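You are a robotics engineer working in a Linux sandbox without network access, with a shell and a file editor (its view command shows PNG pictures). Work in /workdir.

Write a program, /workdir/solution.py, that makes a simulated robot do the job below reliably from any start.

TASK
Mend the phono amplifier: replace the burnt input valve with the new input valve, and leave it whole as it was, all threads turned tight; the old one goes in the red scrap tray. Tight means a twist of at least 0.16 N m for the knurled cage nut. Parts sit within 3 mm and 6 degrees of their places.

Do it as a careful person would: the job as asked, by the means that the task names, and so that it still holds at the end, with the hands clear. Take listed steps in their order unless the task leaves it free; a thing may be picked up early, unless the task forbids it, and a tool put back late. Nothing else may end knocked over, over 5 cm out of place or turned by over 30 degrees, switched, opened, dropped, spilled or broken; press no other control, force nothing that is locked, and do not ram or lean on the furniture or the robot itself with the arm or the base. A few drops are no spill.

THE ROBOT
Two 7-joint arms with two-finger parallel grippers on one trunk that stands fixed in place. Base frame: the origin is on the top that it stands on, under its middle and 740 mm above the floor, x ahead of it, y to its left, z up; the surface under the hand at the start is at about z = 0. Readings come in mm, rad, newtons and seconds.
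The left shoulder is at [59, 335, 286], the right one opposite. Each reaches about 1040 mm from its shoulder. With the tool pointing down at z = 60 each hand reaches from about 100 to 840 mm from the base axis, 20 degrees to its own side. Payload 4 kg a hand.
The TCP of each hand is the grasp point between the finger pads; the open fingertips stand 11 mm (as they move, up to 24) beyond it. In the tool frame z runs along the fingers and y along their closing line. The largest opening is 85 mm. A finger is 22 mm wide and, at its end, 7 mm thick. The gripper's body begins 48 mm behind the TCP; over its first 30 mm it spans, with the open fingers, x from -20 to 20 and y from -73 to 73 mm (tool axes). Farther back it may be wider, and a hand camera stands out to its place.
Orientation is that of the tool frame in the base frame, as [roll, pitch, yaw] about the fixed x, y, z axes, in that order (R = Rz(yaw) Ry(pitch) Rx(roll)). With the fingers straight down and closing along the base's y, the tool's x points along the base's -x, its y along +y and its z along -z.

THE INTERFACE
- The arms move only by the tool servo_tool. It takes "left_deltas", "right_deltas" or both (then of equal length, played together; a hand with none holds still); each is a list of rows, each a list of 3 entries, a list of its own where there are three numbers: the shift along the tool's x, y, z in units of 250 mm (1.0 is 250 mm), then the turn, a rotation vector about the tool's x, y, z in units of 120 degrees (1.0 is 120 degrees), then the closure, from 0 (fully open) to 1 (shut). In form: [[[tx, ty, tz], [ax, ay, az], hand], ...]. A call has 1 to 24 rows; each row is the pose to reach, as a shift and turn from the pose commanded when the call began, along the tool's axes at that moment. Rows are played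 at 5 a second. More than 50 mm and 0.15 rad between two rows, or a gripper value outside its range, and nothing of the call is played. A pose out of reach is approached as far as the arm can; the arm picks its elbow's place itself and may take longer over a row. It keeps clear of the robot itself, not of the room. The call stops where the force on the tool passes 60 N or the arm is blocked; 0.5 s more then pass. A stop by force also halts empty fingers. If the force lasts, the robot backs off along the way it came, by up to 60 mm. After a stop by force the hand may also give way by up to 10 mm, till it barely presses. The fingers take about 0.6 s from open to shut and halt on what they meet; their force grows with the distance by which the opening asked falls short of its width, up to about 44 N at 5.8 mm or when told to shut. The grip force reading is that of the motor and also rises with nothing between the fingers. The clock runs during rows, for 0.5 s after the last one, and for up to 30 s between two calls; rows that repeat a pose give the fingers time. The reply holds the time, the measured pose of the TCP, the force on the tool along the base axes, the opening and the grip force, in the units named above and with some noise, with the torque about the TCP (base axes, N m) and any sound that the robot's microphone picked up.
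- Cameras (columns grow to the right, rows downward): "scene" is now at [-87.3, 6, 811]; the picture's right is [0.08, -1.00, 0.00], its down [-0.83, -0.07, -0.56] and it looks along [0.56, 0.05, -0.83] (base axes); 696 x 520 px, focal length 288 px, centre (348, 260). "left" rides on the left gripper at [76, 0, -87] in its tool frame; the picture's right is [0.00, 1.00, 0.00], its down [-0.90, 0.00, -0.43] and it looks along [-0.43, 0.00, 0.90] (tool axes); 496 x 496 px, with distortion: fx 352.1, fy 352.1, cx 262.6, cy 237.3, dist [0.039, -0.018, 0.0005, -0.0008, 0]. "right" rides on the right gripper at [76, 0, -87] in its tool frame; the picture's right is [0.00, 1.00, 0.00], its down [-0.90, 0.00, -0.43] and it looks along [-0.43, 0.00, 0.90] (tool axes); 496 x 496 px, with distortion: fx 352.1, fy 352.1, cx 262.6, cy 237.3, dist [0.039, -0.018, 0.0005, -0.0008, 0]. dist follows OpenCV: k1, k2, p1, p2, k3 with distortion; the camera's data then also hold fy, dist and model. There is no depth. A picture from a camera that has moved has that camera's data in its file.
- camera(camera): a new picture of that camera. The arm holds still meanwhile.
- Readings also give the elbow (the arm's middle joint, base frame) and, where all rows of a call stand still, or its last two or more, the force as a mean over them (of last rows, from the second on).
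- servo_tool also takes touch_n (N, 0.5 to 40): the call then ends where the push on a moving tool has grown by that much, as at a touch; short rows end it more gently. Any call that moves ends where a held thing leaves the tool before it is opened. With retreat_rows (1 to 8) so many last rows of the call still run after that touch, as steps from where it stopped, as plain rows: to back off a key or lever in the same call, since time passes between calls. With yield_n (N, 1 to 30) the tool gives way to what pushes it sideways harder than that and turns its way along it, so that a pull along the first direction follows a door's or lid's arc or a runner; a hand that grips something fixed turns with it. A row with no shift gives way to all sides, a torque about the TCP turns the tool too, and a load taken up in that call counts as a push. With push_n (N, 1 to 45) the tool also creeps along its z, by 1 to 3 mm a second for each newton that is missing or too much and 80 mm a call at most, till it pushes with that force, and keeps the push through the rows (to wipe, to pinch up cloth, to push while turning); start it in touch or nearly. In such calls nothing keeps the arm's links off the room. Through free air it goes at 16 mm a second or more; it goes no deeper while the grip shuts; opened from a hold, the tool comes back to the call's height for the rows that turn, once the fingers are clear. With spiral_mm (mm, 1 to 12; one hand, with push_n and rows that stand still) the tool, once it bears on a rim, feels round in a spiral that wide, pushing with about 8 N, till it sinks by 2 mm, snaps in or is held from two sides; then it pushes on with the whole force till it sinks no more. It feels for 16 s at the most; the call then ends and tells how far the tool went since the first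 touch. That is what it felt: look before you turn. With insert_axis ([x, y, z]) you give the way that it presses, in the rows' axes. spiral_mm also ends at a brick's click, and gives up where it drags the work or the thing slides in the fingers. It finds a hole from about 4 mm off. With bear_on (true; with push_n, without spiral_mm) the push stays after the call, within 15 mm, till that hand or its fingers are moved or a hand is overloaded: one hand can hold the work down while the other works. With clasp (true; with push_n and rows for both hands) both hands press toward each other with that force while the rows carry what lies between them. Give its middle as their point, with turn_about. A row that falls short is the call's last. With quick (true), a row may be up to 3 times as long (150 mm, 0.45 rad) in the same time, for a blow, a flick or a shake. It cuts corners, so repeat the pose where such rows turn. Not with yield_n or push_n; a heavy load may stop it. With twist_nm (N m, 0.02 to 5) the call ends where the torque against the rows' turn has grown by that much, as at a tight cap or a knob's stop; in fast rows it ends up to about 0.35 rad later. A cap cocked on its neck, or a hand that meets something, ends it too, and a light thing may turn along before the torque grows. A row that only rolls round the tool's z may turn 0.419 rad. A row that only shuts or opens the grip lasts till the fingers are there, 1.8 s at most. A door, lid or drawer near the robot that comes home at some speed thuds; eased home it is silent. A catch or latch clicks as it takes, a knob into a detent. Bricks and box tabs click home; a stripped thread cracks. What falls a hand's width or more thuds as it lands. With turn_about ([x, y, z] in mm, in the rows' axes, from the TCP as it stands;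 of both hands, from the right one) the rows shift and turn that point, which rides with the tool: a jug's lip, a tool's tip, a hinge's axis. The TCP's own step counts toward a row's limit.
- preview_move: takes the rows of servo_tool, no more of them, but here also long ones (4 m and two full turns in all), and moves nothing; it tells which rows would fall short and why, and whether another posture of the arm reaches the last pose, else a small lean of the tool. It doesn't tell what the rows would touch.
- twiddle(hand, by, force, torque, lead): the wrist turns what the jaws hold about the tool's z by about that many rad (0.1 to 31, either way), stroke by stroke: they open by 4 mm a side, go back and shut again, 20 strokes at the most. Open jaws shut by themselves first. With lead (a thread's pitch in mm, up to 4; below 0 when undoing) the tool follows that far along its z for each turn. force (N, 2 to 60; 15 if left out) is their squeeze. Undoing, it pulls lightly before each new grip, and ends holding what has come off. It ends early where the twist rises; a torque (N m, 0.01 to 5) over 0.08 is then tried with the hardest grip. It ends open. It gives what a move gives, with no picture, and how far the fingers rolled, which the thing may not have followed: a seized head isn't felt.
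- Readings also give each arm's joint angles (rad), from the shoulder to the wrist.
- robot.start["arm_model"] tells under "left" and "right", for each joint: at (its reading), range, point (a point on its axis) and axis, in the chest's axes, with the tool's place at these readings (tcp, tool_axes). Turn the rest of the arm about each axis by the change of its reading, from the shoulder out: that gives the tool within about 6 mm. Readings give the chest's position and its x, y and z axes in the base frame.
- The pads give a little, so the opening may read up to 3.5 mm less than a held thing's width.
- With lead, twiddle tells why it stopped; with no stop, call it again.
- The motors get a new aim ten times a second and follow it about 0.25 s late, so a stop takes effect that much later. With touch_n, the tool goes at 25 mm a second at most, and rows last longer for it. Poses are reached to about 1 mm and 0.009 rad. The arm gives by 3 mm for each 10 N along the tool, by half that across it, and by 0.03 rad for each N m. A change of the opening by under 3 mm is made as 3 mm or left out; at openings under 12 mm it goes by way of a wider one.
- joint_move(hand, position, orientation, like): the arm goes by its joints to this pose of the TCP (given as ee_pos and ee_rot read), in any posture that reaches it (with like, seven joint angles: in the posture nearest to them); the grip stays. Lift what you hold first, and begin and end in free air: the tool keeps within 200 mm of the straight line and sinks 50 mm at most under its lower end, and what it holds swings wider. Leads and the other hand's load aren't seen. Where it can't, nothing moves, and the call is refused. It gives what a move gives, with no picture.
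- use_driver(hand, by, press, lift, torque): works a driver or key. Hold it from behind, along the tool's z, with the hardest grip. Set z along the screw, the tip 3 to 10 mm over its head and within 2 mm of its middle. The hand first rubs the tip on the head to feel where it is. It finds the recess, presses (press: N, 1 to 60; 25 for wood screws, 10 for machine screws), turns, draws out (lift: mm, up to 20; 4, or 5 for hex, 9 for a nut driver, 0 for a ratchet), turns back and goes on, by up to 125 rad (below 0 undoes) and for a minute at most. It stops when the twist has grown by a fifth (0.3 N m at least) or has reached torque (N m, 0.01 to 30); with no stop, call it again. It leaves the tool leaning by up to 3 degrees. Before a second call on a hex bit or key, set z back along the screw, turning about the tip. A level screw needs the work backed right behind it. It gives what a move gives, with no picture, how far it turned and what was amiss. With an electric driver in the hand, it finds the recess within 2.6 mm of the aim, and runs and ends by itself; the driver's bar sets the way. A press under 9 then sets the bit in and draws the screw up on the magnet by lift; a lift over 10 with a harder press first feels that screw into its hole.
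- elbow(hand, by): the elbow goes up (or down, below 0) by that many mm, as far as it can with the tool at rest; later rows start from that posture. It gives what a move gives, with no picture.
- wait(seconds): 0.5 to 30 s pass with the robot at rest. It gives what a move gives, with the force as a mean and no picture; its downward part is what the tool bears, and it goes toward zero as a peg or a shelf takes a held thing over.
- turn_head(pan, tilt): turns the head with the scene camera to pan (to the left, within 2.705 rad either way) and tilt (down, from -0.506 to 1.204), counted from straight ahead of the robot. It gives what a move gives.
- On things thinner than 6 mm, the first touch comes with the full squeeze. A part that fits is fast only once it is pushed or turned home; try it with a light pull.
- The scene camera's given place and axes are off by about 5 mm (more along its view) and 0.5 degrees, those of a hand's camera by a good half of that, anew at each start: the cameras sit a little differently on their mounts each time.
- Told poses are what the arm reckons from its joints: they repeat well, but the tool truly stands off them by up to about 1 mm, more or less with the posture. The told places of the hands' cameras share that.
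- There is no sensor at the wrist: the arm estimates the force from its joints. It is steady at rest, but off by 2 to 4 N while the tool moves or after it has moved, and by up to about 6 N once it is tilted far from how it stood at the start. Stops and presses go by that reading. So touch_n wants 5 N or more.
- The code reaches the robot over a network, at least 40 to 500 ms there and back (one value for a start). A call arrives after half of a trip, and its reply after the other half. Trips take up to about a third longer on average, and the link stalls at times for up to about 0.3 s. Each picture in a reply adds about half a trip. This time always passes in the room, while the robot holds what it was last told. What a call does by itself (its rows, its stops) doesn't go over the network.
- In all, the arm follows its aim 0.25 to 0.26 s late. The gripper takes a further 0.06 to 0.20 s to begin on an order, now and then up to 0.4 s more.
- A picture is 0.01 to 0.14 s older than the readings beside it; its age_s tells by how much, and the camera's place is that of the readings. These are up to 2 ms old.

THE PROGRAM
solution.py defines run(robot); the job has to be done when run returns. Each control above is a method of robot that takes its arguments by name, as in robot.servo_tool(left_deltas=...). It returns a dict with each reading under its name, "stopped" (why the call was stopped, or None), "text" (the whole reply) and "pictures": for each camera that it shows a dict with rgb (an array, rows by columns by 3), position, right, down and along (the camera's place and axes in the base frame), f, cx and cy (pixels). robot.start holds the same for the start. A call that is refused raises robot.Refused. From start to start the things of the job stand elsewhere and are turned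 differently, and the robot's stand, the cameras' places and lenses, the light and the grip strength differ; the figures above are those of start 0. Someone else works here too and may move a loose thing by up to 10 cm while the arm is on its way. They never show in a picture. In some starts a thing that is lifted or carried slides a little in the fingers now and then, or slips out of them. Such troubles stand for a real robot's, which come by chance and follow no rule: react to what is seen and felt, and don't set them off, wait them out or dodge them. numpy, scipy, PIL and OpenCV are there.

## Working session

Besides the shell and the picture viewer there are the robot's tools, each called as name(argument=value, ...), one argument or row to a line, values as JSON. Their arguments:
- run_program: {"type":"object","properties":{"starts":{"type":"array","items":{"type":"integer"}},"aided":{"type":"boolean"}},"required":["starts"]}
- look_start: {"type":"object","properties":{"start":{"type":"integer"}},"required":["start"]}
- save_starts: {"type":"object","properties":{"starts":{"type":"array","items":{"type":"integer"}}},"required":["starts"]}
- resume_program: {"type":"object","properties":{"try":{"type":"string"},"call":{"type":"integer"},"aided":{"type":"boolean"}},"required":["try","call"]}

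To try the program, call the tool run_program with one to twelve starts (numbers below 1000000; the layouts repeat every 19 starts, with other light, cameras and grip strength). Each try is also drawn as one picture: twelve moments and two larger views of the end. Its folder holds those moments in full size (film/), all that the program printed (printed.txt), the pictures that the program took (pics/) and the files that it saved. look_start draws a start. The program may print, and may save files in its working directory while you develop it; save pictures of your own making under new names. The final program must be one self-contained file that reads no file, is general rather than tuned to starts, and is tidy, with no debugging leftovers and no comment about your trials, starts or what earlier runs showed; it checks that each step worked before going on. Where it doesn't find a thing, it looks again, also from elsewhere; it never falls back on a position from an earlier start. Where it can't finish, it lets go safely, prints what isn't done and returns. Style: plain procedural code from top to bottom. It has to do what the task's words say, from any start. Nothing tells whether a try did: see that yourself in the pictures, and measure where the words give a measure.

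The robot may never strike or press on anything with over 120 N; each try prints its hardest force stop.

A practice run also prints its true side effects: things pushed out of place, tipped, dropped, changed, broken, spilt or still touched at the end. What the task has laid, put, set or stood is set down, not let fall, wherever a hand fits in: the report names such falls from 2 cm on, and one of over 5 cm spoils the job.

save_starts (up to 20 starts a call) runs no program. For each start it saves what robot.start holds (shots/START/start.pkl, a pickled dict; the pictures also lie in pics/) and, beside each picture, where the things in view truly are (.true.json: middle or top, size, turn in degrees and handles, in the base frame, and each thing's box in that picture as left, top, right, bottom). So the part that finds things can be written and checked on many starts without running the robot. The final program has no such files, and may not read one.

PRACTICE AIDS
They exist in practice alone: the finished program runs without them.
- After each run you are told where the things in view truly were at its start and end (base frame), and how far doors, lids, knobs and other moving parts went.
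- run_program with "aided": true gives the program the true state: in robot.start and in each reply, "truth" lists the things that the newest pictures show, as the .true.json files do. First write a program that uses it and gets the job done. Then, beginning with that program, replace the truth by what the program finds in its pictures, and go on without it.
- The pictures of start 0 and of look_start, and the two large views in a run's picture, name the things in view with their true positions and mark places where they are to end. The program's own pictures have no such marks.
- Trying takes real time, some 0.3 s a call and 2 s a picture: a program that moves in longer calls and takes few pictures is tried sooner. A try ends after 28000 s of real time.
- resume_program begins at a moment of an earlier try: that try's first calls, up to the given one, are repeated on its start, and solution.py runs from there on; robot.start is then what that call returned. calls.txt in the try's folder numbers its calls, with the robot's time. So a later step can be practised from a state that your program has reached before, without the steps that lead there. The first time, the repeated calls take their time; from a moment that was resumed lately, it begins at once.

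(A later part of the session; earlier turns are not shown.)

```bash
cd /workdir/dev; cat p1_motion.py; cat p3_models.py
```

```text
import cv2
import numpy as np
from scipy import ndimage
from scipy.spatial.transform import Rotation

HANDS = ("left", "right")
SHOULDER = {"left": np.array([59.0, 335.0, 286.0]), "right": np.array([59.0, -335.0, 286.0])}
UPPER_ARM, FOREARM, WRIST_TO_TCP = 421.0, 314.0, 309.0
FULL_WIDTH = 85.3
FLIP = np.diag([-1.0, 1.0, -1.0, 1.0])
EYE = np.eye(4)
state = {}


class Trouble(Exception):
    """A step went wrong in a way that a fresh look and another attempt may mend."""


def frame(x=0.0, y=0.0, z=0.0, yaw=0.0, pitch=0.0, roll=0.0):
    (cy, cp, cr), (sy, sp, sr) = np.cos([yaw, pitch, roll]), np.sin([yaw, pitch, roll])
    return np.array([[cy * cp, cy * sp * sr - sy * cr, cy * sp * cr + sy * sr, x],
                     [sy * cp, sy * sp * sr + cy * cr, sy * sp * cr - cy * sr, y],
                     [-sp, cp * sr, cp * cr, z],
                     [0.0, 0.0, 0.0, 1.0]])


def unframe(T):
    return np.array([*T[:3, 3], np.arctan2(T[1, 0], T[0, 0]), -np.arcsin(np.clip(T[2, 0], -1, 1)),
                     np.arctan2(T[2, 1], T[2, 2])])


def pose_at(place):
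    """The tool pose for a place: x, y, z, the heading, and the lean from straight down about the base's x and y."""
    T = frame(*place[:4]) @ FLIP
    T[:3, :3] = cv2.Rodrigues(np.array([place[4], place[5], 0.0]))[0] @ T[:3, :3]
    return T


def place_of(T):
    lean = np.array([T[1, 2], -T[0, 2]]) / np.sinc(np.arccos(np.clip(-T[2, 2], -1, 1)) / np.pi)
    level = cv2.Rodrigues(np.array([*-lean, 0.0]))[0] @ T[:3, :3]
    return np.array([*T[:3, 3], np.arctan2(-level[1, 0], -level[0, 0]), *lean])


def apply(T, points):
    return np.asarray(points, float) @ T[:3, :3].T + T[:3, 3]


def inverse(T):
    return np.linalg.inv(T)


def raised(T, height):
    return frame(z=height) @ T


def at_height(T, z):
    return raised(T, z - T[2, 3])


def wrap(angle):
    return (angle + np.pi) % (2 * np.pi) - np.pi


def gap(A, B):
    """Distance and angle between two poses."""
    cosine = (np.trace(A[:3, :3].T @ B[:3, :3]) - 1) / 2
    return np.linalg.norm(A[:3, 3] - B[:3, 3]), np.arccos(np.clip(cosine, -1, 1))


def call(control, **arguments):
    reply = getattr(state["robot"], control)(**arguments)
    note_readings(reply)
    return reply


def note_readings(reply):
    state["reading"].update(reply)
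    state["snapped"] |= "heard: snap" in reply.get("text", "")
    for hand in HANDS:
        if f"{hand}_ee_pos" in reply:
            roll, pitch, yaw = reply[f"{hand}_ee_rot"]
            state["tool"][hand] = frame(*reply[f"{hand}_ee_pos"], yaw, pitch, roll)


def reading(hand, name):
    return state["reading"][f"{hand}_{name}"]


def tool(hand):
    return state["tool"][hand]


def wrist_reach(hand, T):
    return T[:3, 3] - WRIST_TO_TCP * T[:3, 2] - SHOULDER[hand]


def bearing_of(hand, T):
    reach = wrist_reach(hand, T)
    return np.arctan2(reach[1], reach[0])


def posture(hand, T):
    """With the elbow on top: the shoulder-to-wrist distance, the wrist's bend down and aside, and the tool's roll."""
    along, reach, bearing = T[:3, 2], wrist_reach(hand, T), bearing_of(hand, T)
    span = np.linalg.norm(reach)
    bend = np.arccos(np.clip((span ** 2 + FOREARM ** 2 - UPPER_ARM ** 2) / (2 * span * FOREARM), -1, 1))
    slope = np.arcsin(reach[2] / span) - bend
    fore = np.array([np.cos(slope) * np.cos(bearing), np.cos(slope) * np.sin(bearing), np.sin(slope)])
    hinge = np.array([-np.sin(bearing), np.cos(bearing), 0.0])
    pivot = np.cross(fore, along)
    twist = np.arctan2(np.cross(hinge, pivot) @ fore, hinge @ pivot)
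    down, aside = np.arccos(np.clip(fore @ along, -1, 1)) * np.array([np.cos(twist), np.sin(twist)])
    roll = np.arctan2(pivot @ T[:3, 0], -pivot @ T[:3, 1]) - twist + np.arctan2(aside, max(down, 0.25))
    return span, down, aside, wrap(roll)


def elbow_rise(hand, T):
    """The upper arm's angle over the level, with the elbow on top."""
    reach = wrist_reach(hand, T)
    span = np.linalg.norm(reach)
    return np.arcsin(reach[2] / span) + np.arccos(
        np.clip((span ** 2 + UPPER_ARM ** 2 - FOREARM ** 2) / (2 * span * UPPER_ARM), -1, 1))


def ease(hand, T):
    """How far a pose is from the arm's limits and from the bench: below 0 out of reach, 1 comfortable."""
    span, down, aside, roll = posture(hand, T)
    shoulder, reach = SHOULDER[hand][:2], wrist_reach(hand, T)[:2]
    off_trunk = np.linalg.norm(shoulder + reach * np.clip(-shoulder @ reach / (reach @ reach), 0, 1))
    return min(1.0, (span - 265) / 60, (724 - span) / 70, (1.95 - np.hypot(down, aside)) / 0.3, (down + 0.9) / 0.3,
               (0.4 + max(down, 0) - abs(aside)) / 0.3, (2.6 - abs(roll)) / 0.8, (off_trunk - 130) / 60,
               (elbow_rise(hand, T) * np.cos(roll / 2) - 0.28) / 0.25)


def within_reach(hand, T, height):
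    """The height nearest to the given one that the tool reaches straight over or under this pose."""
    reach = wrist_reach(hand, T)
    limits = T[2, 3] - reach[2] + np.sqrt(np.maximum(np.array([275.0, 718.0]) ** 2 - reach[:2] @ reach[:2], 0))
    return float(np.clip(height, *limits))


def wrist_roll(hand):
    """The last joint's angle, counted anticlockwise from above for a tool that points down."""
    model = state["robot"].start["arm_model"][hand]
    return -np.sign(np.dot(model["axis"][6], model["tool_axes"][2])) * reading(hand, "joint angles")[6]


def tip_reach(width):
    """How far the fingertips stand beyond the TCP at an opening."""
    return float(np.interp(width, [0, 20, 30, 40, 54, 60, 85], [24.3, 24.2, 23.5, 22.4, 20.2, 18.9, 11.0]))


def play(hand, steps, widths=None, **options):
    """Plays poses given in the tool's present frame, with the opening asked for each."""
    widths = widths or [state["asked"][hand]] * len(steps)
    rows = [[(D[:3, 3] / 250).tolist(), (Rotation.from_matrix(D[:3, :3]).as_rotvec() / np.radians(120)).tolist(),
             float(np.clip(1 - width / FULL_WIDTH, 0, 1))] for D, width in zip(steps, widths)]
    state["asked"][hand] = widths[-1]
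    return call("servo_tool", **{f"{hand}_deltas": rows}, **options)


def set_jaws(hand, width):
    play(hand, [EYE], [width])
    return reading(hand, "width")


def between(a, b, stride):
    """Evenly spaced places from a to b that are short enough for rows."""
    count = int(max(np.linalg.norm((b - a)[:3]) / stride, (abs(b[3] - a[3]) + np.linalg.norm((b - a)[4:])) / 0.13)) + 1
    return [a + (b - a) * (i + 1) / count for i in range(count)]


def ends_of(hand, goal):
    """The tool's place and the goal's, with the turn taken the way round that the wrist allows."""
    here = tool(hand)
    a, b = place_of(here), place_of(goal)
    expected = posture(hand, goal)[3] - wrist_roll(hand) + wrap(bearing_of(hand, goal) - bearing_of(hand, here))
    if gap(here, goal)[0] < 150 and gap(here, goal)[1] < 0.3:
        expected = 0.0
    b[3] = a[3] + expected + wrap(b[3] - a[3] - expected)
    return a, b


def follow(hand, places, **options):
    """Plays a list of places in as many calls as it takes; the reply is that of the last call."""
    for first in range(0, len(places), 24):
        poses = [pose_at(place) for place in places[first:first + 24]]
        reply = play(hand, [inverse(tool(hand)) @ pose for pose in poses], **options)
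        distance, angle = gap(tool(hand), poses[-1])
        if reply["stopped"] or distance > 8 or angle > 0.02:
            break
    return reply


def move(hand, goal, stride=40.0, **options):
    return follow(hand, between(*ends_of(hand, goal), stride), **options)


def shift(hand, vector, stride=40.0, **options):
    return move(hand, frame(*vector) @ tool(hand), stride, **options)


def swing(hand, goal):
    """Goes to a nearby pose in free air by the joints, which brings the elbow back on top."""
    if ease(hand, goal) < -0.3:
        return move(hand, goal)
    side, place = 1 if hand == "left" else -1, unframe(goal)
    span, down, _, roll = posture(hand, goal)
    bend = np.arccos(np.clip((span ** 2 - UPPER_ARM ** 2 - FOREARM ** 2) / (2 * UPPER_ARM * FOREARM), -1, 1))
    angles = np.array([-side * bearing_of(hand, goal), np.pi / 2 - elbow_rise(hand, goal), 0, bend, 0, down, -side * roll])
    try:
        return call("joint_move", hand=hand, position=place[:3].tolist(), orientation=place[:2:-1].tolist(),
                    like=angles.tolist())
    except state["robot"].Refused:
        return move(hand, goal)


CAMERA_MOUNT = frame(76.4, 0.0, -87.0, np.pi / 2, 0.0, -0.4444)
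BOARD_TOP, BOARD_HALF, TRAY_FLOOR, CHASSIS_TOP = 11.0, (360.0, 160.0), 15.0, 52.0
PITCH, THREAD, STROKE = 0.8, 38.8, 3.8

# A part's frame lies in the middle of its top face; the amplifier's lies under its middle valve, at z = 0.
SEATS = {"first nut": frame(-88, 0, 140.4), "second nut": frame(88, 0, 140.4), "cage": frame(0, 0, 128.0),
         "bar": frame(0, 0, 125.6), "shield": frame(-50, 0, 116.8), "burnt valve": frame(-50, 0, 107.0),
         "new valve": frame(-50, 0, 107.0)}
HEIGHT = {"nut": 12.2, "cage": 69.0, "bar": 12.6, "shield": 64.0, "valve": 52.0}
WIDTH = {"nut": 23.2, "cage": 54.0, "bar": 26.0, "shield": 29.7, "valve": 20.5}
GRIP_HEIGHT = {"nut": 14.0, "cage": 7.0, "bar": 13.0, "shield": -3.0, "valve": -3.0}
LYING, UPSIDE_DOWN = np.pi / 2, np.pi
ROUND, SLENDER = ("nut", "shield", "valve"), ("shield", "valve")
# Heights over the seat: those from which a part and its seat are looked at, and the greatest at which it may bear.
APPROACH = {"nut": (40, 16), "cage": (90, 20), "bar": (45, 20), "shield": (70,), "valve": (55,)}
FIRST_TOUCH = {"nut": 7.5, "cage": 0.7, "bar": 0.7, "shield": 3.5, "valve": 10.0}
# The tilts at which a part may be let go on the board; a nut settles on its foot or on its rim from them.
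TILTS = {"nut": (0, 0.7, 1.72, UPSIDE_DOWN), "cage": (0,), "bar": (0,), "shield": (0, LYING), "valve": (0, LYING)}

SHAPES = {
    "nut": [box(EYE, (-12, 12), (-12, 12), (-12, 0))],
    "cage": [box(EYE, (-100, 100), (-27, 27), (-3, 0)), box(EYE, (-80, 80), (-27, 27), (-69, 0))],
    "bar": [box(EYE, (-98, 98), (-11, 11), (-4, 0)), box(EYE, (-30, 30), (-13, 13), (-12.6, 0))],
    "shield": [box(EYE, (-15, 15), (-15, 15), (-64, 0))],
    "valve": [box(EYE, (-10, 10), (-10, 10), (-52, 0))],
    "block": [box(EYE, (-16, 16), (-16, 16), (11, 20))],
    "tray": [box(EYE, (-65, 65), (-45, 45), (11, 15))]
    + [box(EYE, (-65, 65), (41 * s, 45 * s), (11, 39)) for s in (-1, 1)]
    + [box(EYE, (61 * s, 65 * s), (-45, 45), (11, 39)) for s in (-1, 1)],
    "amp": [box(EYE, (-105, 105), (-47, 103), (11, 52)), box(EYE, (55, 88), (-60, -47), (20, 44)),
            box(EYE, (-11, 61), (-11, 11), (52, 118))]
    + [box(frame(70 * s, 76), (-22, 22), (-22, 22), (52, 93)) for s in (-1, 1)]
    + [box(frame(88 * s), (-6, 6), (-6, 6), (52, 122)) for s in (-1, 1)]
    + [box(frame(88 * s), (-2.5, 2.5), (-2.5, 2.5), (122, 137)) for s in (-1, 1)],
}
# In the board's frame: the ground, sunk by a fingertip's leeway, and the room that is left to the things around it.
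SURROUNDINGS = [box(EYE, (-360, 360), (-160, 160), (-40, 3)), box(EYE, (-900, 900), (-900, 900), (-40, -8)),
                box(frame(0, 170, roll=-0.3), (-900, 900), (0, 120), (0, 290)),
                box(EYE, (-900, 900), (255, 900), (0, 275))] + [
    box(frame(yaw=turn) @ frame(385, pitch=0.6), (0, 200), (-170, 170), (0, 160)) for turn in (0, np.pi)]
TRUNK = [box(EYE, (-60, 60), (-60, 60), (0, 900))] + [
    box(frame(*SHOULDER[hand]), (-90, 90), (-90, 90), (-286, 60)) for hand in HANDS]
CAMERA_AND_WRIST = [box(EYE, (38, 102), (-28, 28), (-130, -72)), box(EYE, (30, 88), (-48, 48), (-168, -138)),
                    box(EYE, (-56, -36), (-20, 20), (-104, -63)), box(EYE, (-58, 58), (-58, 58), (-370, -160))]

# Patterns to search for: layers of (height, colour, patches), each patch a weight with its x and y ranges.
PATTERNS = {
    "board": [(BOARD_TOP, "warm", border(1, (-360, 360), (-160, 160), 0, 14)
               + border(-1, (-346, 346), (-146, 146), 0, 14))],
    "tray": [(34, "red", [(1, (-65, 65), (-45, 45))] + border(-1, (-65, 65), (-45, 45), 3, 12))],
    "block": [(18, "grey", border(1, (-9, 9), (-9, 9), 0, 6) + border(-0.7, (-16, 16), (-16, 16), 2, 4)
               + [(-0.3, (-4, 4), (-4, 4))])],
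    "amp": [(52, "green", [(1, (-105, 105), (-47, 103))] + border(-1, (-105, 105), (-47, 103), 2, 15)),
            (92, "grey", [(0.25, (-86, -54), (60, 92)), (0.25, (54, 86), (60, 92)), (-0.5, (-35, 35), (60, 92))])],
}
LYING_VALVE = mirrored([(0.7, (-11, 11), (-5, 5)), (0.45, (-24, -15), (-4, 4)), (0.15, (17, 25), (-4, 4)),
                        (-0.35, (-33, -27), (-7, 7)), (-0.25, (12.5, 15), (-8, 8)), (-0.15, (-15, -12.5), (-8, 8)),
                        (-0.55, (-24, 26), (10, 15))])


def kind_of(name):
    return name.split()[-1]


def outline(name, eye):
    """The edges by which a thing is measured, in its own frame, as an eye in that frame sees them."""
    kind = kind_of(name)
    if kind == "amp":
        edges = [rounded(rectangle((-104.5, 104.5), (-46.4, 102.6), 51.7), eye, 0.0)]
        edges += [rounded(circle(x, 75.8, 92.6, 21.55), eye, 2.0) for x in (-69.8, 69.8)]
    elif kind == "socket":
        edges = [circle(-50, 0, 61.5, radius, 1.0) for radius in (6.6, 11.8)]
    elif kind == "board":
        edges = [rectangle((-360, 360), (-160, 160), BOARD_TOP, 8.0)]
    elif kind == "tray":
        edges = [rounded(rectangle((-64.5, 64.5), (-44.5, 44.5), 38.5), eye, 0.0)]
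    elif kind == "cage":
        edges = [rectangle((-100, 100), (-27, 27), 0)] + [circle(x, 0, 0, 7.9) for x in (-50, 0, 50)]
    elif kind == "bar":
        edges = [segment((32 * s, y, 0), (98 * s, y, 0)) for s in (-1, 1) for y in (-11, 11)]
        edges += [segment((x, -11, 0), (x, 11, 0), 2.0) for x in (-97.9, 97.9)]
        edges += [circle(x, 0, 0, 6.3) for x in (-50, 0, 50)]
    elif kind == "nut":
        slope = (eye[2] + 5) / np.hypot(*eye[:2])
        rim, hole = (0, 0) if slope > 0 else (-9, -12.2)
        edges = [circle(0, 0, rim, 11.9, 1.5), circle(0, 0, hole, 2.6, 0.6)] * int(abs(slope) > 0.2)
        edges += [near_half(0, 11.9, eye), near_half(-9, 11.9, eye), near_half(-12, 7, eye),
                  flanks(0, 0, (-9, 0), 11.9, eye)] * int(abs(slope) < 0.7)
    elif kind == "shield":
        edges = [circle(0, 0, 0, 14.3, 1.2), circle(0, 0, 0, 6.8, 1.2), flanks(0, 0, (-62, -4), 14.8, eye, 6.0),
                 near_half(-64, 14.8, eye)]
    elif name == "burnt valve":
        edges = [dome(-10.2, 10.55, eye), circle(0, 0, 0, 1.7, 0.9), near_half(-15, 10.4, eye),
                 near_half(-43.5, 10.1, eye), flanks(0, 0, (-43, -16), 10.2, eye, 4.0)]
    else:
        edges = [dome(-10.25, 10.2, eye), near_half(-14.8, 9.15, eye), flanks(0, 0, (-44, -12), 10.2, eye, 4.0)]
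        if eye[2] > 0.6 * np.hypot(*eye[:2]):
            edges += [circle(0, 0, -3.7, 6.45, 1.5), near_half(-44.8, 10.15, eye)]
        else:
            edges += [near_half(-38.2, 9.15, eye)]
    return np.vstack(edges)


def top_pattern(kind, ground):
    """The pattern of a part that stands on that ground."""
    x, y, _ = SHAPES[kind][0][1]
    inset, sunk = 0.3 * x if kind in ROUND else 1.0, 5.0 * (kind in ("valve", "nut"))
    return [(ground + HEIGHT[kind] - sunk, "red" if kind == "bar" else "grey",
             [(1, (inset - x, x - inset), (inset - y, y - inset))] + border(-1, (-x, x), (-y, y), 2, 6))]


def lying_pattern(name, ground):
    """The pattern of a round part that lies on that ground."""
    x, y = HEIGHT[kind_of(name)] / 2, WIDTH[kind_of(name)] / 2
    rod = [(1, (3 - x, x - 3), (2 - y, y - 2))] + border(-1, (-x, x), (-y, y), 2, 5)
    if ground == TRAY_FLOOR:
        return [(ground + y, "red", [(-weight, *ranges) for weight, *ranges in rod])]
    return [(ground + y, "grey", LYING_VALVE if name == "new valve" else rod)]


def resting(kind, tilt=0.0):
    """A part's frame, tilted with its foot toward x, in a level frame on the ground under its middle."""
    height = (HEIGHT[kind] * abs(np.cos(tilt)) + WIDTH[kind] * np.sin(tilt)) / 2
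    return frame(z=height, pitch=-tilt) @ frame(z=HEIGHT[kind] / 2)


def tilt_of(pose):
    return LYING * round(np.arccos(np.clip(pose[2, 2], -1, 1)) / LYING)


def top_grips(kind):
    """Tool poses, in the part's frame, that take an upright part from above."""
    headings = np.arange(24) * np.pi / 12 if kind in ROUND else (0, np.pi)
    return [frame(z=GRIP_HEIGHT[kind], yaw=heading) @ FLIP for heading in headings]


def side_grip(kind, heading, lean, tilt=LYING, offset=0.0):
    """The tool pose, in the part's frame, that takes a fallen part by its middle, the fingertips close to the ground."""
    tips = frame(yaw=heading) @ frame(offset - 9 * np.sin(lean), 0, 2 + 11 * abs(np.sin(lean)), pitch=lean)
    return inverse(resting(kind, tilt)) @ tips @ frame(z=tip_reach(WIDTH[kind])) @ FLIP
```

```bash
cd /workdir/dev; sed -n 1,330p p4_world.py
```

```text
HOVER = 55.0
MAP_CELL = 2.0
CLEAR = 0.5


def bodies(without=()):
    """The boxes of everything known to be on the bench."""
    return [shape for name, pose in state["poses"].items() if name not in without
            for shape in placed(pose, SHAPES[kind_of(name)])]


def obstacles(without=()):
    return bodies(without) + state["surroundings"] + TRUNK


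def hand_points(width):
    width = round(width)
    if width not in state["skins"]:
        state["skins"][width] = skin(gripper_boxes(width) + CAMERA_AND_WRIST)
    return state["skins"][width]


def load_boxes(hand):
    """The boxes of the part that a hand holds, in its tool frame."""
    held = state["held"]
    return placed(inverse(held["grip"]), SHAPES[kind_of(held["name"])]) if held and hand == state["hand"] else []


def best_option(options, room_of):
    """Of (merit, option) pairs, the option with the most merit plus room; room counts from 0 up to 1."""
    top, chosen = -np.inf, None
    for merit, option in sorted(options, key=lambda pair: -pair[0]):
        if merit + 1 <= top:
            break
        room = room_of(option)
        if room >= 0 and merit + min(room, 1) > top:
            top, chosen = merit + min(room, 1), option
    return chosen


def clear_way(hand, a, b):
    """The lowest row of places from over a to over b that keeps the hand and its load clear of everything."""
    points, boxes = hand_points(max(reading(hand, "width"), state["asked"][hand])), obstacles()
    if load_boxes(hand):
        points = np.vstack([points, skin(load_boxes(hand))])
    direct, ways = [a] + between(a, b, 30), []
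    for height in [0, *np.arange(max(a[2], b[2]), 440, 20)]:
        way = [np.array([*p[:2], max(p[2], within_reach(hand, pose_at(p), height)), *p[3:]]) for p in direct]
        ways.append((min(clearance(apply(pose_at(p), points), boxes) for p in way), way))
        if ways[-1][0] > 30:
            break
    enough = min(30 if len(direct) > 4 else 15, max(room for room, _ in ways) - 2)
    return next(way for room, way in ways if room > enough)


def travel(hand, goal):
    """Goes to a pose: up, across in short swings of the joints, and down."""
    if abs(reading(hand, "joint angles")[2]) > 0.8:
        high = at_height(tool(hand), within_reach(hand, tool(hand), max(tool(hand)[2, 3], 330)))
        move(hand, high, 30)
        swing(hand, high)
    a, b = ends_of(hand, goal)
    way = clear_way(hand, a, b)
    count = int(max(np.linalg.norm((b - a)[:3]) / 150, abs(b[3] - a[3]) / 1.6, np.linalg.norm((b - a)[4:]) / 0.5)) + 1
    legs = [(move, pose_at(way[0]))] * int(way[0][2] > a[2] + 1)
    legs += [(swing if len(way) > 4 else move, pose_at(way[round(i * (len(way) - 1) / count)])) for i in range(1, count + 1)]
    for go, pose in legs + [(move, goal)]:
        stopped = go(hand, pose)["stopped"]
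        if load_boxes(hand):
            check_grip()
        distance, angle = gap(tool(hand), pose)
        if stopped or max(distance / 6, angle / 0.05) > (1 if pose is goal else 4):
            raise Trouble(f"the {hand} hand didn't get where it was sent ({stopped})")


def rest_pose(hand):
    side = 1 if hand == "left" else -1
    return frame(290, 590 * side, 400, np.pi + 0.84 * side) @ FLIP


def retire(hand):
    if gap(tool(hand), rest_pose(hand))[0] > 30:
        travel(hand, rest_pose(hand))


def take_over(hand):
    """Makes a hand the working one and gets the other out of its way."""
    retire(HANDS[1 - HANDS.index(hand)])
    state["hand"] = hand


def look(camera):
    picture = call("camera", camera=camera)["pictures"][camera]
    if camera == "scene":
        return make_view(camera, picture, 0)
    view = make_view(camera, picture, reading(camera, "width"))
    state["tool"][camera] = view["told"] @ inverse(CAMERA_MOUNT)
    return {**view, "load": placed(tool(camera), load_boxes(camera))}


def viewpoint(hand, target, distance, roll=0.0):
    """A reachable pose that shows a place from about that distance, near a wrist angle; None if there is none."""
    home = bearing_of(hand, frame(*target) @ FLIP) + np.pi
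    options = []
    for lean in np.arange(0, 0.8, 0.1):
        for turn in (0, -0.4, 0.4, -0.8, 0.8):
            pose = frame(*target, home, lean) @ frame(yaw=roll + turn) @ frame(76 - 0.27 * distance, 0, distance - 87)
            if ease(hand, pose @ FLIP) > 0.1:
                options.append((min(ease(hand, pose @ FLIP), 0.4) - lean - abs(turn) / 2, pose @ FLIP))
    boxes = obstacles()
    return best_option(options, lambda pose: (clearance(apply(pose, hand_points(85)), boxes) - 15) / 15)


def look_from(hand, target, distance, roll=0.0):
    """A list with one view of the target, or an empty one if the hand can't get there."""
    pose = viewpoint(hand, target, distance, roll)
    if pose is None:
        return []
    take_over(hand)
    if not state["held"]:
        state["asked"][hand] = FULL_WIDTH
    travel(hand, pose)
    return [look(hand)]


def edges_seen(view, name, pose, boxes):
    edges = outline(name, apply(inverse(pose), camera_pose(view)[:3, 3]))
    return edges[visible(view, apply(pose, edges[:, :3]), boxes, 6.0)]


def measure(views, name, guess, leeway=4.0, height_leeway=0.3, lean_leeway=1e-6):
    """A thing's pose near a guess, and the share of its edges that were found."""
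    kind = kind_of(name)
    boxes = bodies(() if kind in ("amp", "socket") else (name,))
    pivot = frame(*apply(guess, (0, 0, -HEIGHT[kind] if kind in SLENDER else 0)))

    def moved(values):
        return pivot @ frame(*values) @ inverse(pivot) @ guess

    items = [(view, edges_seen(view, name, guess, boxes), lambda p, view=view: inverse(camera_pose(view)) @ moved(p))
             for view in views]
    if sum(len(edges) for _, edges, _ in items) < 25:
        return guess, 0.0
    turn_leeway = 1e-6 if kind in ROUND + ("socket",) and tilt_of(guess) != LYING else leeway / 80
    reaches = [r for r in (14, 10, 6, 4) if r <= 2.5 * max(leeway, height_leeway, 60 * lean_leeway)] + [3, 2, 1.5, 1.5]
    values, quality = fit(items, (leeway, leeway, height_leeway, turn_leeway, lean_leeway, lean_leeway), reaches)
    return moved(values), quality


def place_amp(pose):
    state["poses"]["amp"] = at_height(pose, 0)
    for name in state["seated"]:
        state["poses"][name] = seat(name)


def seat(name):
    return state["poses"]["amp"] @ SEATS[name]


def track_amp(views, leeway=3.0):
    pose, quality = measure(views, "amp", state["poses"]["amp"], leeway)
    if quality > 0.55:
        place_amp(pose)
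    return quality > 0.55


def note_board_tint(views):
    tints = [flatten(view, at_height(state["board"], BOARD_TOP), BOARD_HALF, 5, bodies()) for view in views]
    state["board tint"][views[0]["camera"]] = np.median(np.vstack([tint[shown] for tint, shown in tints]), axis=0)


def place_board(pose):
    """Notes the board, turned so that its y axis points to the robot's side, where tall things may stand."""
    state["board"] = at_height(pose, 0) @ frame(yaw=np.pi * (pose[:2, 1] @ pose[:2, 3] > 0))
    state["surroundings"] = placed(state["board"], SURROUNDINGS)


def find_on_board(views, name, cell, least):
    """Searches the whole board for the amplifier or the tray."""
    yaws = np.radians(np.arange(0, 360 if name == "amp" else 180, 3))
    score, pose = search(views, PATTERNS[name], state["board"], (420, 240), cell, yaws)[0]
    if score < least:
        raise Trouble(f"the {name} isn't to be seen")
    return pose


def overview(pan, tilt):
    """Finds the board, the tray and the amplifier roughly with the head's camera."""
    for hand in HANDS:
        retire(hand)
    call("turn_head", pan=pan, tilt=tilt)
    view, region = look("scene"), frame(450)
    tint, shown = flatten(view, at_height(region, BOARD_TOP), (300, 300), 5)
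    state["board tint"]["scene"] = np.median(tint[shown], axis=0)
    score, board = search([view], PATTERNS["board"], region, (450, 600), 5, np.radians(np.arange(0, 180, 1.5)))[0]
    if score < 0.12:
        raise Trouble("the work board isn't to be seen")
    place_board(board)
    note_board_tint([view])
    state["poses"]["tray"] = find_on_board([view], "tray", 4, 0.4)
    place_amp(find_on_board([view], "amp", 4, 0.4))


def calibrate(hand):
    """Works out how a hand's camera truly sits, from views of the closed amplifier from several sides."""
    centre = apply(state["poses"]["amp"], (0, 15, 110))
    views = look_from(hand, centre, 290)
    if not views:
        return
    note_board_tint(views)
    place_amp(find_on_board(views, "amp", 3, 0.4))
    for stop in (None, (-60, -1.9), (-75, 0.0), (75, 0.0), (60, 1.9)):
        views += look_from(hand, apply(state["poses"]["amp"], (stop[0], 10, 120)), 200, stop[1]) if stop else []
        for reaches in ((16, 12, 8, 5, 3), (3, 2, 1.5, 1.5)):
            amp, mount, items = state["poses"]["amp"], state["mount"][hand], []
            for view in views:
                for name in ("amp", "cage", "first nut", "second nut"):
                    def pose_of(p, view=view, name=name):
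                        play_on_studs = frame(p[9], p[10]) if name == "cage" else EYE
                        return (inverse(view["told"] @ mount @ frame(*p[:6])) @ amp @ frame(p[6], p[7], 0, p[8])
                                @ SEATS.get(name, EYE) @ play_on_studs)
                    items.append((view, edges_seen(view, name, state["poses"][name], bodies()), pose_of))
            values, quality = fit(items, (3, 3, 4, 0.005, 0.005, 0.005, 8, 8, 0.06, 0.5, 0.5), reaches)
            state["mount"][hand] = mount @ frame(*values[:6])
            place_amp(amp @ frame(values[6], values[7], 0, values[8]))
    if quality < 0.6:
        state["mount"][hand] = EYE
        raise Trouble(f"the {hand} camera's views of the amplifier don't agree")
    if len(views) > 2:
        state["hands"].append(hand)


def hands_by_preference():
    if state["held"]:
        return [state["hand"]]
    return sorted(state["hands"], key=lambda hand: hand != state["hand"])


def view_of(target, distance, roll=0.0):
    for hand in hands_by_preference():
        views = look_from(hand, target, distance, roll)
        if views:
            return views
    return []


def survey(roll=0.0):
    """Looks the whole board over from above and notes what stands where; returns the views."""
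    targets = [apply(state["board"], (u, -25, BOARD_TOP)) for u in (-260, -85, 85, 260)]
    if np.linalg.norm(targets[0] - tool(state["hand"])[:3, 3]) > np.linalg.norm(targets[-1] - tool(state["hand"])[:3, 3]):
        targets.reverse()
    views = [view for target in targets for view in view_of(target, 380, roll)]
    if not views:
        raise Trouble("no hand can look at the board")
    if not track_amp(views):
        place_amp(find_on_board(views, "amp", 3, 0.4))
        if not track_amp(views, 8.0):
            raise Trouble("the amplifier's outline isn't clear")
    score, tray = search(views, PATTERNS["tray"], state["board"], (420, 240), 3, np.radians(np.arange(0, 180, 3)))[0]
    if score > 0.7:
        state["poses"]["tray"] = at_height(measure(views, "tray", tray)[0], 0)
    place_board(measure(views, "board", measure(views, "board", state["board"], 15.0)[0])[0])
    if "bare" not in state:
        blocks = search(views, PATTERNS["block"], state["board"], BOARD_HALF, 1.5, [0.0], bodies(), 8)
        state["poses"].update({f"{i} block": pose for i, (score, pose) in enumerate(blocks) if score > 0.55})
    bare = False
    for view in views:
        tint, shown = flatten(view, at_height(state["board"], BOARD_TOP), BOARD_HALF, MAP_CELL, bodies())
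        bare = bare | (shown & (sum(shade(view, tint, colour) for colour in ("grey", "green", "red")) < 0.45))
    state["bare"] = bare
    return views


def note_bare(name):
    """Notes that the board is free where a loose part is being taken from."""
    y, x = np.indices(state["bare"].shape).reshape(2, -1) * MAP_CELL
    cells = apply(state["board"], np.column_stack([x - BOARD_HALF[0], y - BOARD_HALF[1], np.full(x.size, BOARD_TOP)]))
    pose = state["poses"][name]
    state["bare"] |= hidden(cells, raised(pose, 5000)[:3, 3], placed(pose, SHAPES[kind_of(name)]), 15.0).reshape(
        state["bare"].shape)


def ground_under(point):
    """The height of the surface at a place."""
    for pose, half, height in ((state["poses"]["tray"], (62, 42), TRAY_FLOOR),
                               (state["poses"]["amp"] @ frame(y=28), (105, 75), CHASSIS_TOP),
                               (state["board"], np.add(BOARD_HALF, 4), BOARD_TOP)):
        if np.all(np.abs(apply(inverse(pose), point[:3])[:2]) < half):
            return height
    return 0.0


def grounds_near(point, reach):
    return {ground_under(point[:3] + [dx, dy, 0]) for dx in (-reach, 0, reach) for dy in (-reach, 0, reach)}


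def unrolled(view, middle, radius):
    """The picture's tint redrawn on the near side of a cylinder round the x axis of middle, in columns of 0.5 mm."""
    eye = apply(inverse(middle), camera_pose(view)[:3, 3])
    x, angle = np.meshgrid(np.arange(-90, 91) / 2, np.arctan2(eye[1], eye[2]) + np.linspace(-0.9, 0.9, 25))
    points = np.column_stack([x.ravel(), radius * np.sin(angle.ravel()), radius * np.cos(angle.ravel())])
    pixels = to_pixels(view, apply(inverse(camera_pose(view)) @ middle, points))
    return sample(view["tint"], pixels.reshape(*x.shape, 2))


def align_valve(views, middle):
    """Centres a frame on a lying valve by its two pale discs, x toward its pins; None if it is no such valve."""
    light = np.vstack([unrolled(view, middle, 9.15)[..., 2] for view in views])
    ridges = np.clip(light - (np.roll(light, 3, 1) + np.roll(light, -3, 1)) / 2, -0.15, 0.15).mean(axis=0)
    pairs = ridges[47:87] + ridges[94:134]
    middle, lead = middle @ frame((pairs.argmax() - 19.5) / 2), 0.0
    for view in views:
        # The dome's end is grey and full of cross lines, while the pins make stripes along the axis.
        tint = unrolled(view, middle, 6.0)
        along, across = (np.clip(np.abs(cv2.Sobel(tint[..., 2], -1, dx, 1 - dx)) / 0.6, 0, 1) for dx in (1, 0))
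        for weight, cue, near, far in ((1.7, along, 10, 18), (0.9, shade(view, tint, "grey"), 13, 20),
                                       (1.4, along - across, 22, 30)):
            lead += weight * (cue - cue[:, ::-1])[:, 90 - 2 * far:90 - 2 * near].mean() / len(views)
    if pairs.max() < 0.05 or abs(lead) < 0.25:
        return None
    return middle @ frame(yaw=np.pi * (lead < 0)) @ frame(-0.8)


def is_apart(name, pose):
    """Whether a part's middle, at this pose, lies outside all other known things."""
    return clearance(apply(pose, [(0, 0, -HEIGHT[kind_of(name)] / 2)]), bodies((name,))) > 3


def best_match(views, name, guesses, least=CLEAR):
    """The pose that fits a part's edges best, from several guesses of which the first is favoured; None if none fits."""
```

```bash
cd /workdir/dev; sed -n 330,600p p4_world.py; cat hooks.py; cat /tmp/f1.py
```

```text
    """The pose that fits a part's edges best, from several guesses of which the first is favoured; None if none fits."""
    matches = [(None, least)]
    for guess in guesses:
        pose, quality = measure(views, name, measure(views, name, guess, 4.5)[0], 1.5)
        if is_apart(name, pose):
            matches.append((pose, quality + 0.04 * (guess is guesses[0])))
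    return max(matches, key=lambda match: match[1])[0]


def around(kind, pose):
    """Guesses near a pose; for a nut also with its other face foremost."""
    poses = [pose] + [pose @ frame(z=-HEIGHT[kind], roll=np.pi)] * (kind == "nut")
    return [frame(x, y) @ guess for x, y in ((0, 0), (6, 0), (-6, 0), (0, 6), (0, -6)) for guess in poses]


def match_lying(views, name, centre, reach):
    """The pose of a round part that lies near a place; None if there is none."""
    kind, boxes, matches = kind_of(name), bodies((name,)), []
    for ground in grounds_near(centre, reach):
        layers = lying_pattern(name, ground)
        _, rough = search(views, layers, frame(*centre[:2]), (reach + 38, reach + 38), 1.0,
                          np.radians(np.arange(0, 360, 5)), boxes)[0]
        score, middle = search(views, layers, rough, (44, 24), 0.5, np.radians(np.arange(-6, 7, 1.5)), boxes)[0]
        if name == "new valve":
            middle = align_valve(views, at_height(middle, layers[0][0]))
        if score > 0.55 and middle is not None and ground_under(middle[:3, 3]) == ground:
            matches.append((score, at_height(middle, ground) @ resting(kind, LYING)))
    matches = [match for match in matches if is_apart(name, match[1])]
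    return max(matches, key=lambda match: match[0], default=(0, None))[1]


def match_standing(views, name, centre, heading):
    """The pose of a part that stands near a place, a nut perhaps on its rim; None if there is none."""
    kind, guesses = kind_of(name), []
    reach = 40 + SHAPES[kind][0][1][0]
    yaws = np.zeros(1) if kind in ROUND else np.radians(np.arange(-90, 90, 2))
    for ground in grounds_near(centre, 20):
        _, pose = search(views, top_pattern(kind, ground), frame(*centre[:2], 0, heading), (reach, reach), 1.5, yaws,
                         bodies((name,)))[0]
        if ground_under(pose[:3, 3]) == ground:
            guesses += around(kind, at_height(pose, ground) @ resting(kind))
            guesses += [at_height(pose, ground) @ frame(yaw=turn) @ resting(kind, LYING)
                        for turn in np.arange(0, 2 * np.pi, 0.25) if kind == "nut"]
    return best_match(views, name, guesses)


def match_seated(views, name):
    """The pose of a part that sits on its seat, perhaps too high or leaning; None if it doesn't."""
    matches = []
    for height, height_leeway, lean in [(0, 2, 0), (3, 2, 0), (6, 2, 0)] + [(1, 0.5, 0.04)] * (kind_of(name) in SLENDER):
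        pose, quality = measure(views, name, raised(seat(name), height), 0.6, height_leeway, lean + 1e-6)
        matches.append((quality - 0.02 * abs(pose - seat(name))[2, 3] - 2 * lean, quality, pose))
    _, quality, pose = max(matches, key=lambda match: match[0])
    return pose if quality > CLEAR else None


def likely_places(views, name, may_stand):
    """Up to three places on the board, beside it or on the chassis that look like a part, the likeliest first."""
    kind, yaws, found, places = kind_of(name), np.radians(np.arange(0, 180, 6)), [], []
    for ground in (BOARD_TOP, CHASSIS_TOP):
        patterns = [(top_pattern(kind, ground), yaws[:1] if kind in ROUND else yaws)] * may_stand
        for layers, turns in patterns + [(lying_pattern(name, ground), yaws)] * (kind in SLENDER):
            for score, pose in search(views, layers, state["board"], (430, 230), 2, turns, bodies(), 10):
                free = clearance(at_height(pose, ground + 8)[None, :3, 3], bodies()) > 2
                if score > 0.2 and free and (ground == BOARD_TOP or ground_under(pose[:3, 3]) == ground):
                    found.append((score - 0.2 * (ground == CHASSIS_TOP), at_height(pose, layers[0][0])[:3, 3]))
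    for _, place in sorted(found, key=lambda pair: -pair[0]):
        if all(np.linalg.norm((place - other)[:2]) > 25 for other in places):
            places.append(place)
    return places[:3]


def close_views(place, roll):
    """Views of a place from several sides, until two of them show it unhidden."""
    views, ring = [], circle(*place, 8.0)[:, :3]
    for turn in (-0.9, 0.9, -2.0, 2.0):
        if sum(visible(view, ring, bodies()).mean() > 0.7 for view in views) < 2:
            views += view_of(place, 210, roll + turn)
    return views


def find_part(name):
    """Searches the bench for a part that isn't where it was, from other sides too if need be."""
    kind, last = kind_of(name), state["lost"][name]
    heading = 0.0 if last is None or tilt_of(last) else unframe(last)[3]
    was_on_amp = last is not None and np.linalg.norm((last - seat(name))[:2, 3]) < 40
    for roll in (0.0, 1.2, -1.2):
        views, pose = survey(roll), None
        if was_on_amp and match_seated(view_of(seat(name)[:3, 3], 170, roll), name) is not None:
            state["seated"].add(name)
            return seat(name)
        if kind == "nut" and "cage" in state["seated"]:
            pose = best_match(views, name, [seat("cage") @ frame(x, y) @ resting(kind, tilt) for x in range(-96, 97, 12)
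                                            for y in (-18, -6, 6, 18) for tilt in (0, UPSIDE_DOWN)], 0.6)
        for place in likely_places(views, name, last is not None):
            if pose is None:
                views = close_views(place, roll)
                pose = match_standing(views, name, place, heading) if views and last is not None else None
            if pose is None and views and kind in SLENDER:
                pose = match_lying(views, name, place, 25)
        if pose is not None:
            return pose
    return None


def locate(name):
    """Searches for a part if it is lost; tells whether its place is known."""
    pose = find_part(name) if name in state["lost"] else None
    if pose is not None:
        state["poses"][name] = pose
        del state["lost"][name]
    return name not in state["lost"]


def lose(name, pose, reason):
    """Notes that a part has to be searched for, and where it was last."""
    state["lost"][name] = pose
    state["seated"].discard(name)
    state["poses"].pop(name, None)
    state["spots"].pop(name, None)
    raise Trouble(f"the {name} {reason}")


def spot_part(views, name, reach=10.0):
    """Checks and refines a part's pose in views from close by."""
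    known = state["poses"][name]
    if tilt_of(known) and kind_of(name) in SLENDER:
        pose = match_lying(views, name, apply(known, (0, 0, -HEIGHT[kind_of(name)] / 2)), reach)
    elif name in state["seated"] and track_amp(views):
        pose = match_seated(views, name)
    else:
        pose = best_match(views, name, around(kind_of(name), known), 0.38 if kind_of(name) == "nut" else CLEAR)
    if pose is None:
        lose(name, known, "isn't where it was")
    state["poses"][name] = pose


def is_holding(hand, name):
    sizes = (WIDTH["nut"], HEIGHT["nut"]) if kind_of(name) == "nut" else (WIDTH[kind_of(name)],)
    return min(abs(reading(hand, "width") - size) for size in sizes) < 3.5 and reading(hand, "gripper_force") > 8


def held_pose():
    return tool(state["hand"]) @ inverse(state["held"]["grip"])


def check_grip():
    name, pose = state["held"]["name"], held_pose()
    if not is_holding(state["hand"], name):
        state["held"] = None
        lose(name, pose, "has left the fingers")


def check_load():
    """Measures how the held part sits in the fingers; returns the view."""
    hand, held = state["hand"], state["held"]
    view, kind, pads = look(hand), kind_of(held["name"]), frame(z=15)
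    check_grip()
    to_camera, fits = inverse(camera_pose(view)) @ tool(hand) @ pads, [(CLEAR - 0.1, held["grip"])]
    slides = [frame(x, 0, z, pitch=tip) for x in (-5, 0, 5) for z in (-8, 0, 6, 12) for tip in (-0.15, 0, 0.15)]
    for slide in [None] + slides:
        part = (EYE if slide is None else slide) @ inverse(pads) @ inverse(held["grip"])
        edges = edges_seen({**view, "load": []}, held["name"], tool(hand) @ pads @ part, [])
        travel_leeway, tip_leeway, reaches = (1, 0.005, (4, 3)) if slide is None else (2, 0.04, (8, 6, 4, 3))
        spread = (travel_leeway, 0.3, travel_leeway, 1e-6 if kind in ROUND else 0.01, tip_leeway, 0.004)
        values, quality = fit([(view, edges, lambda p: to_camera @ frame(*p) @ part)], spread, reaches + (2, 1.5, 1.5))
        distance, angle = gap(pads @ frame(*values) @ part, inverse(held["grip"]))
        fits.append((quality - 0.05 * (slide is not None) - 0.006 * distance - 0.8 * angle,
                     inverse(pads @ frame(*values) @ part)))
        if slide is None and quality > 0.65:
            break
    held["grip"] = max(fits, key=lambda match: match[0])[1]
    return view


def reach_merit(hand, pose):
    return min(ease(hand, pose), ease(hand, pose @ frame(z=-HOVER)))


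def room_at(pose, width, boxes):
    """The least room round the hand on the last stretch to a pose."""
    return min(clearance(apply(pose @ frame(z=-back), hand_points(width)), boxes) for back in (0, 25, HOVER))


def opening_for(name, pose, others):
    """The widest useful opening that leaves room round the fingers at a pose, and that room."""
    options = []
    for extra in (16, 10, 6):
        width = WIDTH[kind_of(name)] + extra
        options.append((width, room_at(pose, width, others)))
        if options[-1][1] > 3:
            break
    return max(options, key=lambda option: option[1] + option[0] / 10)


def in_sight(name, pose):
    """Whether the hand's camera has a free view of a part's top from this tool pose."""
    top = raised(state["poses"][name], 5)[None, :3, 3]
    return not hidden(top, (pose @ CAMERA_MOUNT)[:3, 3], bodies((name,)), 2.0)[0]


def choose_grip(name, grips, onward=lambda hand, grip: 1.0, least_room=-3.0):
    """The hand and grip that suit a part's place best, and its next place by the onward merit; None if none does."""
    pose, others, options = state["poses"][name], obstacles((name,)), []
    if kind_of(name) == "nut" and ground_under(pose[:3, 3]) == 0:
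        others = others + [box(state["board"], (-360, 360), (-160, 160), (0, BOARD_TOP))]
    for hand in state["hands"]:
        for grip in grips:
            merit = reach_merit(hand, pose @ grip)
            merit = min(merit, onward(hand, grip)) if merit > 0 else merit
            if merit > 0:
                sight = 0.5 * in_sight(name, pose @ grip) + in_sight(name, pose @ grip @ frame(z=-HOVER))
                options.append((merit + sight + 0.4 * (hand == state["hand"]), (hand, grip)))
    return best_option(options, lambda option: (opening_for(name, pose @ option[1], others)[1] - least_room) / 12)


def choose_spot(name, hand, grip, rest, fetches):
    """A bare place on the board for a part, from which one of the (hand, grip) pairs can fetch it again.

    Returns the part's pose there, or None; rest is its pose over the ground."""
    kind = kind_of(name)
    if (rest @ grip)[2, 2] > -0.45 or apply(rest @ grip, hand_points(WIDTH[kind] + 16))[:, 2].min() < -2:
        return None
    body = skin(placed(rest, SHAPES[kind]))
    saved = [shape for other, spot in state["spots"].items() if other != name for shape in spot["body"]]
    fetching = [shape for other, spot in state["spots"].items() if other != name for shape in spot["hand"]]
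    present, things = obstacles((name,)), bodies((name,)) + saved
    column = np.vstack([body * [1, 1, 0] + [0, 0, height] for height in (8, HEIGHT["cage"], 110)])
    grid = np.array([(u, v) for u in range(-340, 341, 20) for v in range(-140, 141, 14)], float)
    free, options = ndimage.distance_transform_edt(np.pad(state["bare"][1:-1, 1:-1], 1)) * MAP_CELL, []
    for yaw in np.arange(0, 2 * np.pi, np.pi / (6 if kind in ROUND and not tilt_of(rest) else 12)):
        cells = np.round((grid[:, None] + apply(frame(yaw=yaw), body)[:, :2] + BOARD_HALF) / MAP_CELL).astype(int)
        cells = np.clip(cells, 0, np.array(free.shape[::-1]) - 1)
        margins = free[cells[..., 1], cells[..., 0]].min(axis=1)
        for (u, v), margin in zip(grid[margins > 8], margins[margins > 8]):
            pose = state["board"] @ frame(u, v, BOARD_TOP, yaw) @ rest
            merit = reach_merit(hand, pose @ grip)
            if merit > 0.05 and all(gap(pose, other)[0] > 40 for other in state["shunned"]):
                next_hand, next_grip = max(fetches, key=lambda fetch: ease(fetch[0], pose @ fetch[1]))
                merit = min(merit, reach_merit(next_hand, pose @ next_grip), 0.8)
                if merit > 0.05:
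                    options.append((merit + min(margin, 30) / 60 - gap(pose, seat(name))[0] / 500,
                                    (pose, pose @ next_grip)))

    def room_of(option):
        level = option[0] @ inverse(rest)
        room = min(clearance(apply(level, column), things), clearance(apply(level, body), things + fetching)) - 8
        for T, boxes in ((option[0] @ grip, present), (option[1], present + saved)):
            if room >= 0:
                room = min(room, room_at(T, WIDTH[kind] + 16, boxes) - 6)
        return room / 5

    choice = best_option(options, room_of)
    if choice is None:
        return None
    state["spots"][name] = {"body": placed(choice[0], SHAPES[kind]),
                            "hand": placed(choice[1], gripper_boxes(WIDTH[kind] + 16) + CAMERA_AND_WRIST)}
    return choice[0]


def set_places_aside():
    """Keeps room on the board for the large parts before the small ones are put down."""
    for name in ("cage", "bar", "shield"):
        if name in state["seated"] and name not in state["spots"]:
            choice = choose_grip(name, top_grips(name)[::12 if name == "shield" else 1], least_room=-50)
            if choice:
                choose_spot(name, *choice, resting(name), [choice])




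# ---------------- development hooks ----------------
import pickle, time, traceback, copy, sys
_LOG=open('log.txt','w'); _N={'call':0,'depth':0,'q':[],'truth':{}}
def _r(v,n=1): return np.round(np.asarray(v,float),n).tolist()
def _P(T):
    u=unframe(T); return '%s%s'%(_r(u[:3]),_r(np.degrees(u[3:])))
def _f(v):
    if isinstance(v,np.ndarray): return (_P(v@FLIP)+'^' if v[2,2]<-0.2 else _P(v)) if v.shape==(4,4) else str(_r(v,3 if v.size>3 else 1))
    if isinstance(v,dict): return 'view' if 'told' in v else '{}'
    if isinstance(v,(list,tuple)): return '('+','.join(_f(x) for x in v[:4])+(',..' if len(v)>4 else '')+')'
    if isinstance(v,float): return '%.2f'%v
    return str(v)[:40]
def log(*a): print(' '*_N['depth']+' '.join(str(x) for x in a),file=_LOG,flush=True)
_call=call
def call(control,**k):
    r=_call(control,**k); _N['call']+=1
    for t in r.get('truth',[]):
        if 'centre' in t: _N['truth'].setdefault(t['name'],[])
    for n in {t['name'] for t in r.get('truth',[]) if 'centre' in t}: _N['truth'][n]=[t for t in r['truth'] if t['name']==n and 'centre' in t]
    if control=='camera':
        pickle.dump({k_:v for k_,v in state.items() if k_ not in('robot','skins','reading')}|{'width':{h:reading(h,'width') for h in HANDS},'truth':r.get('truth'),'camera':k['camera']},open('st%04d.pkl'%_N['call'],'wb'))
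        log('#%d'%_N['call'],'camera',k['camera'])
    else:
        h=k.get('hand') or ('left' if 'left_deltas' in k else 'right')
        ex=[l[:230] for l in r['text'].split('\n') if l and not l.startswith(('left_','right_','clock','chest','head pan')) and 'joints allow' not in l]
        log('#%d'%_N['call'],'t%.0f'%r['clock'],control[:5],h[0],len(k.get(h+'_deltas',[])),{a:b for a,b in k.items() if 'deltas' not in a and a not in('hand','position','orientation','like')} or '',_P(tool(h)@FLIP),'F',r[h+'_force'],'Tz',r[h+'_wrist_torque'][2],'w',r[h+'_width'],'g',r[h+'_gripper_force'],'q',_r(r[h+'_joint angles'][2::2]),'el%.0f'%np.degrees(np.arcsin(min(1,(r[h+'_elbow'][2]-286)/421))),ex or '')
    return r
def _wrap(name,pre=True):
    f=globals()[name]
    def g(*a,**k):
        if pre: log('>',name,*[_f(x) for x in a]); _N['depth']+=1
        t=time.process_time()
        if name=='best_match': _N['mute']=1; _N['qq']=[]
        if name=='check_load': _N['q']=[]
        try: r=f(*a,**k)
        except Trouble as e:
            if not hasattr(e,'seen'): log('!! Trouble',e); e.seen=1
            raise
        finally:
            if pre: _N['depth']-=1
        dt=time.process_time()-t
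        if name in('best_match',): _N['mute']=0
        if _N.get('mute') or name=='fit': pass
        elif not pre: log('=',name,*[_f(x) for x in a if isinstance(x,str)],_f(r),'cpu%.1f'%dt if dt>1 else '','q%.2f'%max(_N['qq']+[0]) if name=='best_match' else '')
        elif r is not None and name!='check_load' and name!='survey': log('<',name,_f(r))
        if name=='check_load' and state['held']: log('  in hand',_P(inverse(state['held']['grip']@FLIP)),'q%.2f n%d'%(max(_N['q']),len(_N['q'])))
        if name=='fit': _N['q'].append(r[1]); _N.setdefault('qq',[]).append(r[1])
        return r
    globals()[name]=g
for _n in 'overview calibrate survey find_part spot_part check_load grasp pick release set_down stand_up unscrew remove scrap refit descend recover let_go plug_in press_down screw_on ease_off_ledge'.split():
    if _n in globals(): _wrap(_n)
for _n in 'measure search choose_grip choose_spot fit match_lying match_standing best_match likely_places match_seated'.split(): _wrap(_n,False)
_run=run
def run(robot):
    try: _run(robot)
    except Exception as e:
        log(traceback.format_exc()); print('EXC',repr(e)[:200])
    log('mounts',{h:_P(m) for h,m in state['mount'].items()})
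def nut_truth():
    look('scene'); 
    return [(t['centre'],t['tilt']) for t in state['reading'].get('truth',[]) if 'nut' in t['name'] and 'centre' in t]
def need(name):
    if not locate(name): raise Trouble('not seen')
def steps_of(f,*a,n=5):
    state['attempt']=0
    while state['attempt']<n:
        try:
            if state['attempt'] and f is not get_bearings: recover(state['cur'])
            if f is not get_bearings: need(state['cur'])
            f(*a); return True
        except (Trouble,state['robot'].Refused) as t:
            log('@@ trouble',t); state['attempt']+=1
    return False
def run(robot):
    state.clear()
    state.update({"robot": robot, "reading": {}, "tool": {}, "asked": {hand: FULL_WIDTH for hand in HANDS},
                  "mount": {camera: EYE for camera in HANDS + ("scene",)}, "board tint": {}, "skins": {},
                  "hands": [], "hand": "left", "held": None, "snapped": False, "attempt": 0,
                  "surroundings": [box(EYE, (-900, 1200), (-900, 900), (0, 300))],
                  "poses": {}, "spots": {}, "shunned": [], "lost": {"new valve": None},
                  "seated": set(SEATS) - {"new valve"}, "turns": {"first nut": THREAD, "second nut": THREAD}})
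    note_readings(robot.start)
    rng=np.random.default_rng(int(abs(robot.start['left_ee_pos'][0]*10))+SEED)
    state['cur']='new valve'; steps_of(get_bearings); steps_of(lambda: None)
    names=['first nut','second nut'][::rng.choice([1,-1])]
    for k in range(NDROP):
        name=state['cur']=names[0]
        if not steps_of(lambda: (stand_up(name),pick_from_above(name))): log('@@ nopick'); break
        h=state['hand']; g=state['held']['grip']
        set_places_aside(); spot=choose_spot(name,h,g,resting('nut'),[(h,g)])
        f=max(0,rng.uniform(-0.25,0.9)); p=seat(name)[:2,3]*(1-f)+spot[:2,3]*f+rng.normal(0,2,2)
        head=place_of(nut_grip(name,h,0))[3]
        T=pose_at(np.array([*p,rng.uniform(180,200),head,0,0]))
        try:
            travel(h,T)
            D=frame(*rng.normal(0,8,2),0)
            play(h,[EYE,D,D,D],[state['asked'][h],32,32,32]); set_jaws(h,0); check_grip()
        except Trouble: pass
        t0=state['reading']['clock']; tr=nut_truth()
        log('@@ drop',name,'f%.2f'%f,[(_r(apply(inverse(state['board']),c),0),_r(apply(inverse(state['poses']['amp']),c)[:2],0),ti) for c,ti in tr])
        state['attempt']=1
        def go():
            remove(name)
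        try: recover(state['cur'])
        except Trouble: pass
        ok=steps_of(go,n=NTRY)
        tr=nut_truth()
        log('@@ result',ok,'attempts',state['attempt'],'t%.0f'%(state['reading']['clock']-t0),[(_r(c,0),ti) for c,ti in tr],_P(state['poses'][name]) if name in state['poses'] else None)
        if not ok:
            state['lost'].pop(name,None); names.pop(0)
            if state['held'] or not names: break
    let_go()
SEED,NDROP,NTRY=1,5,3
```

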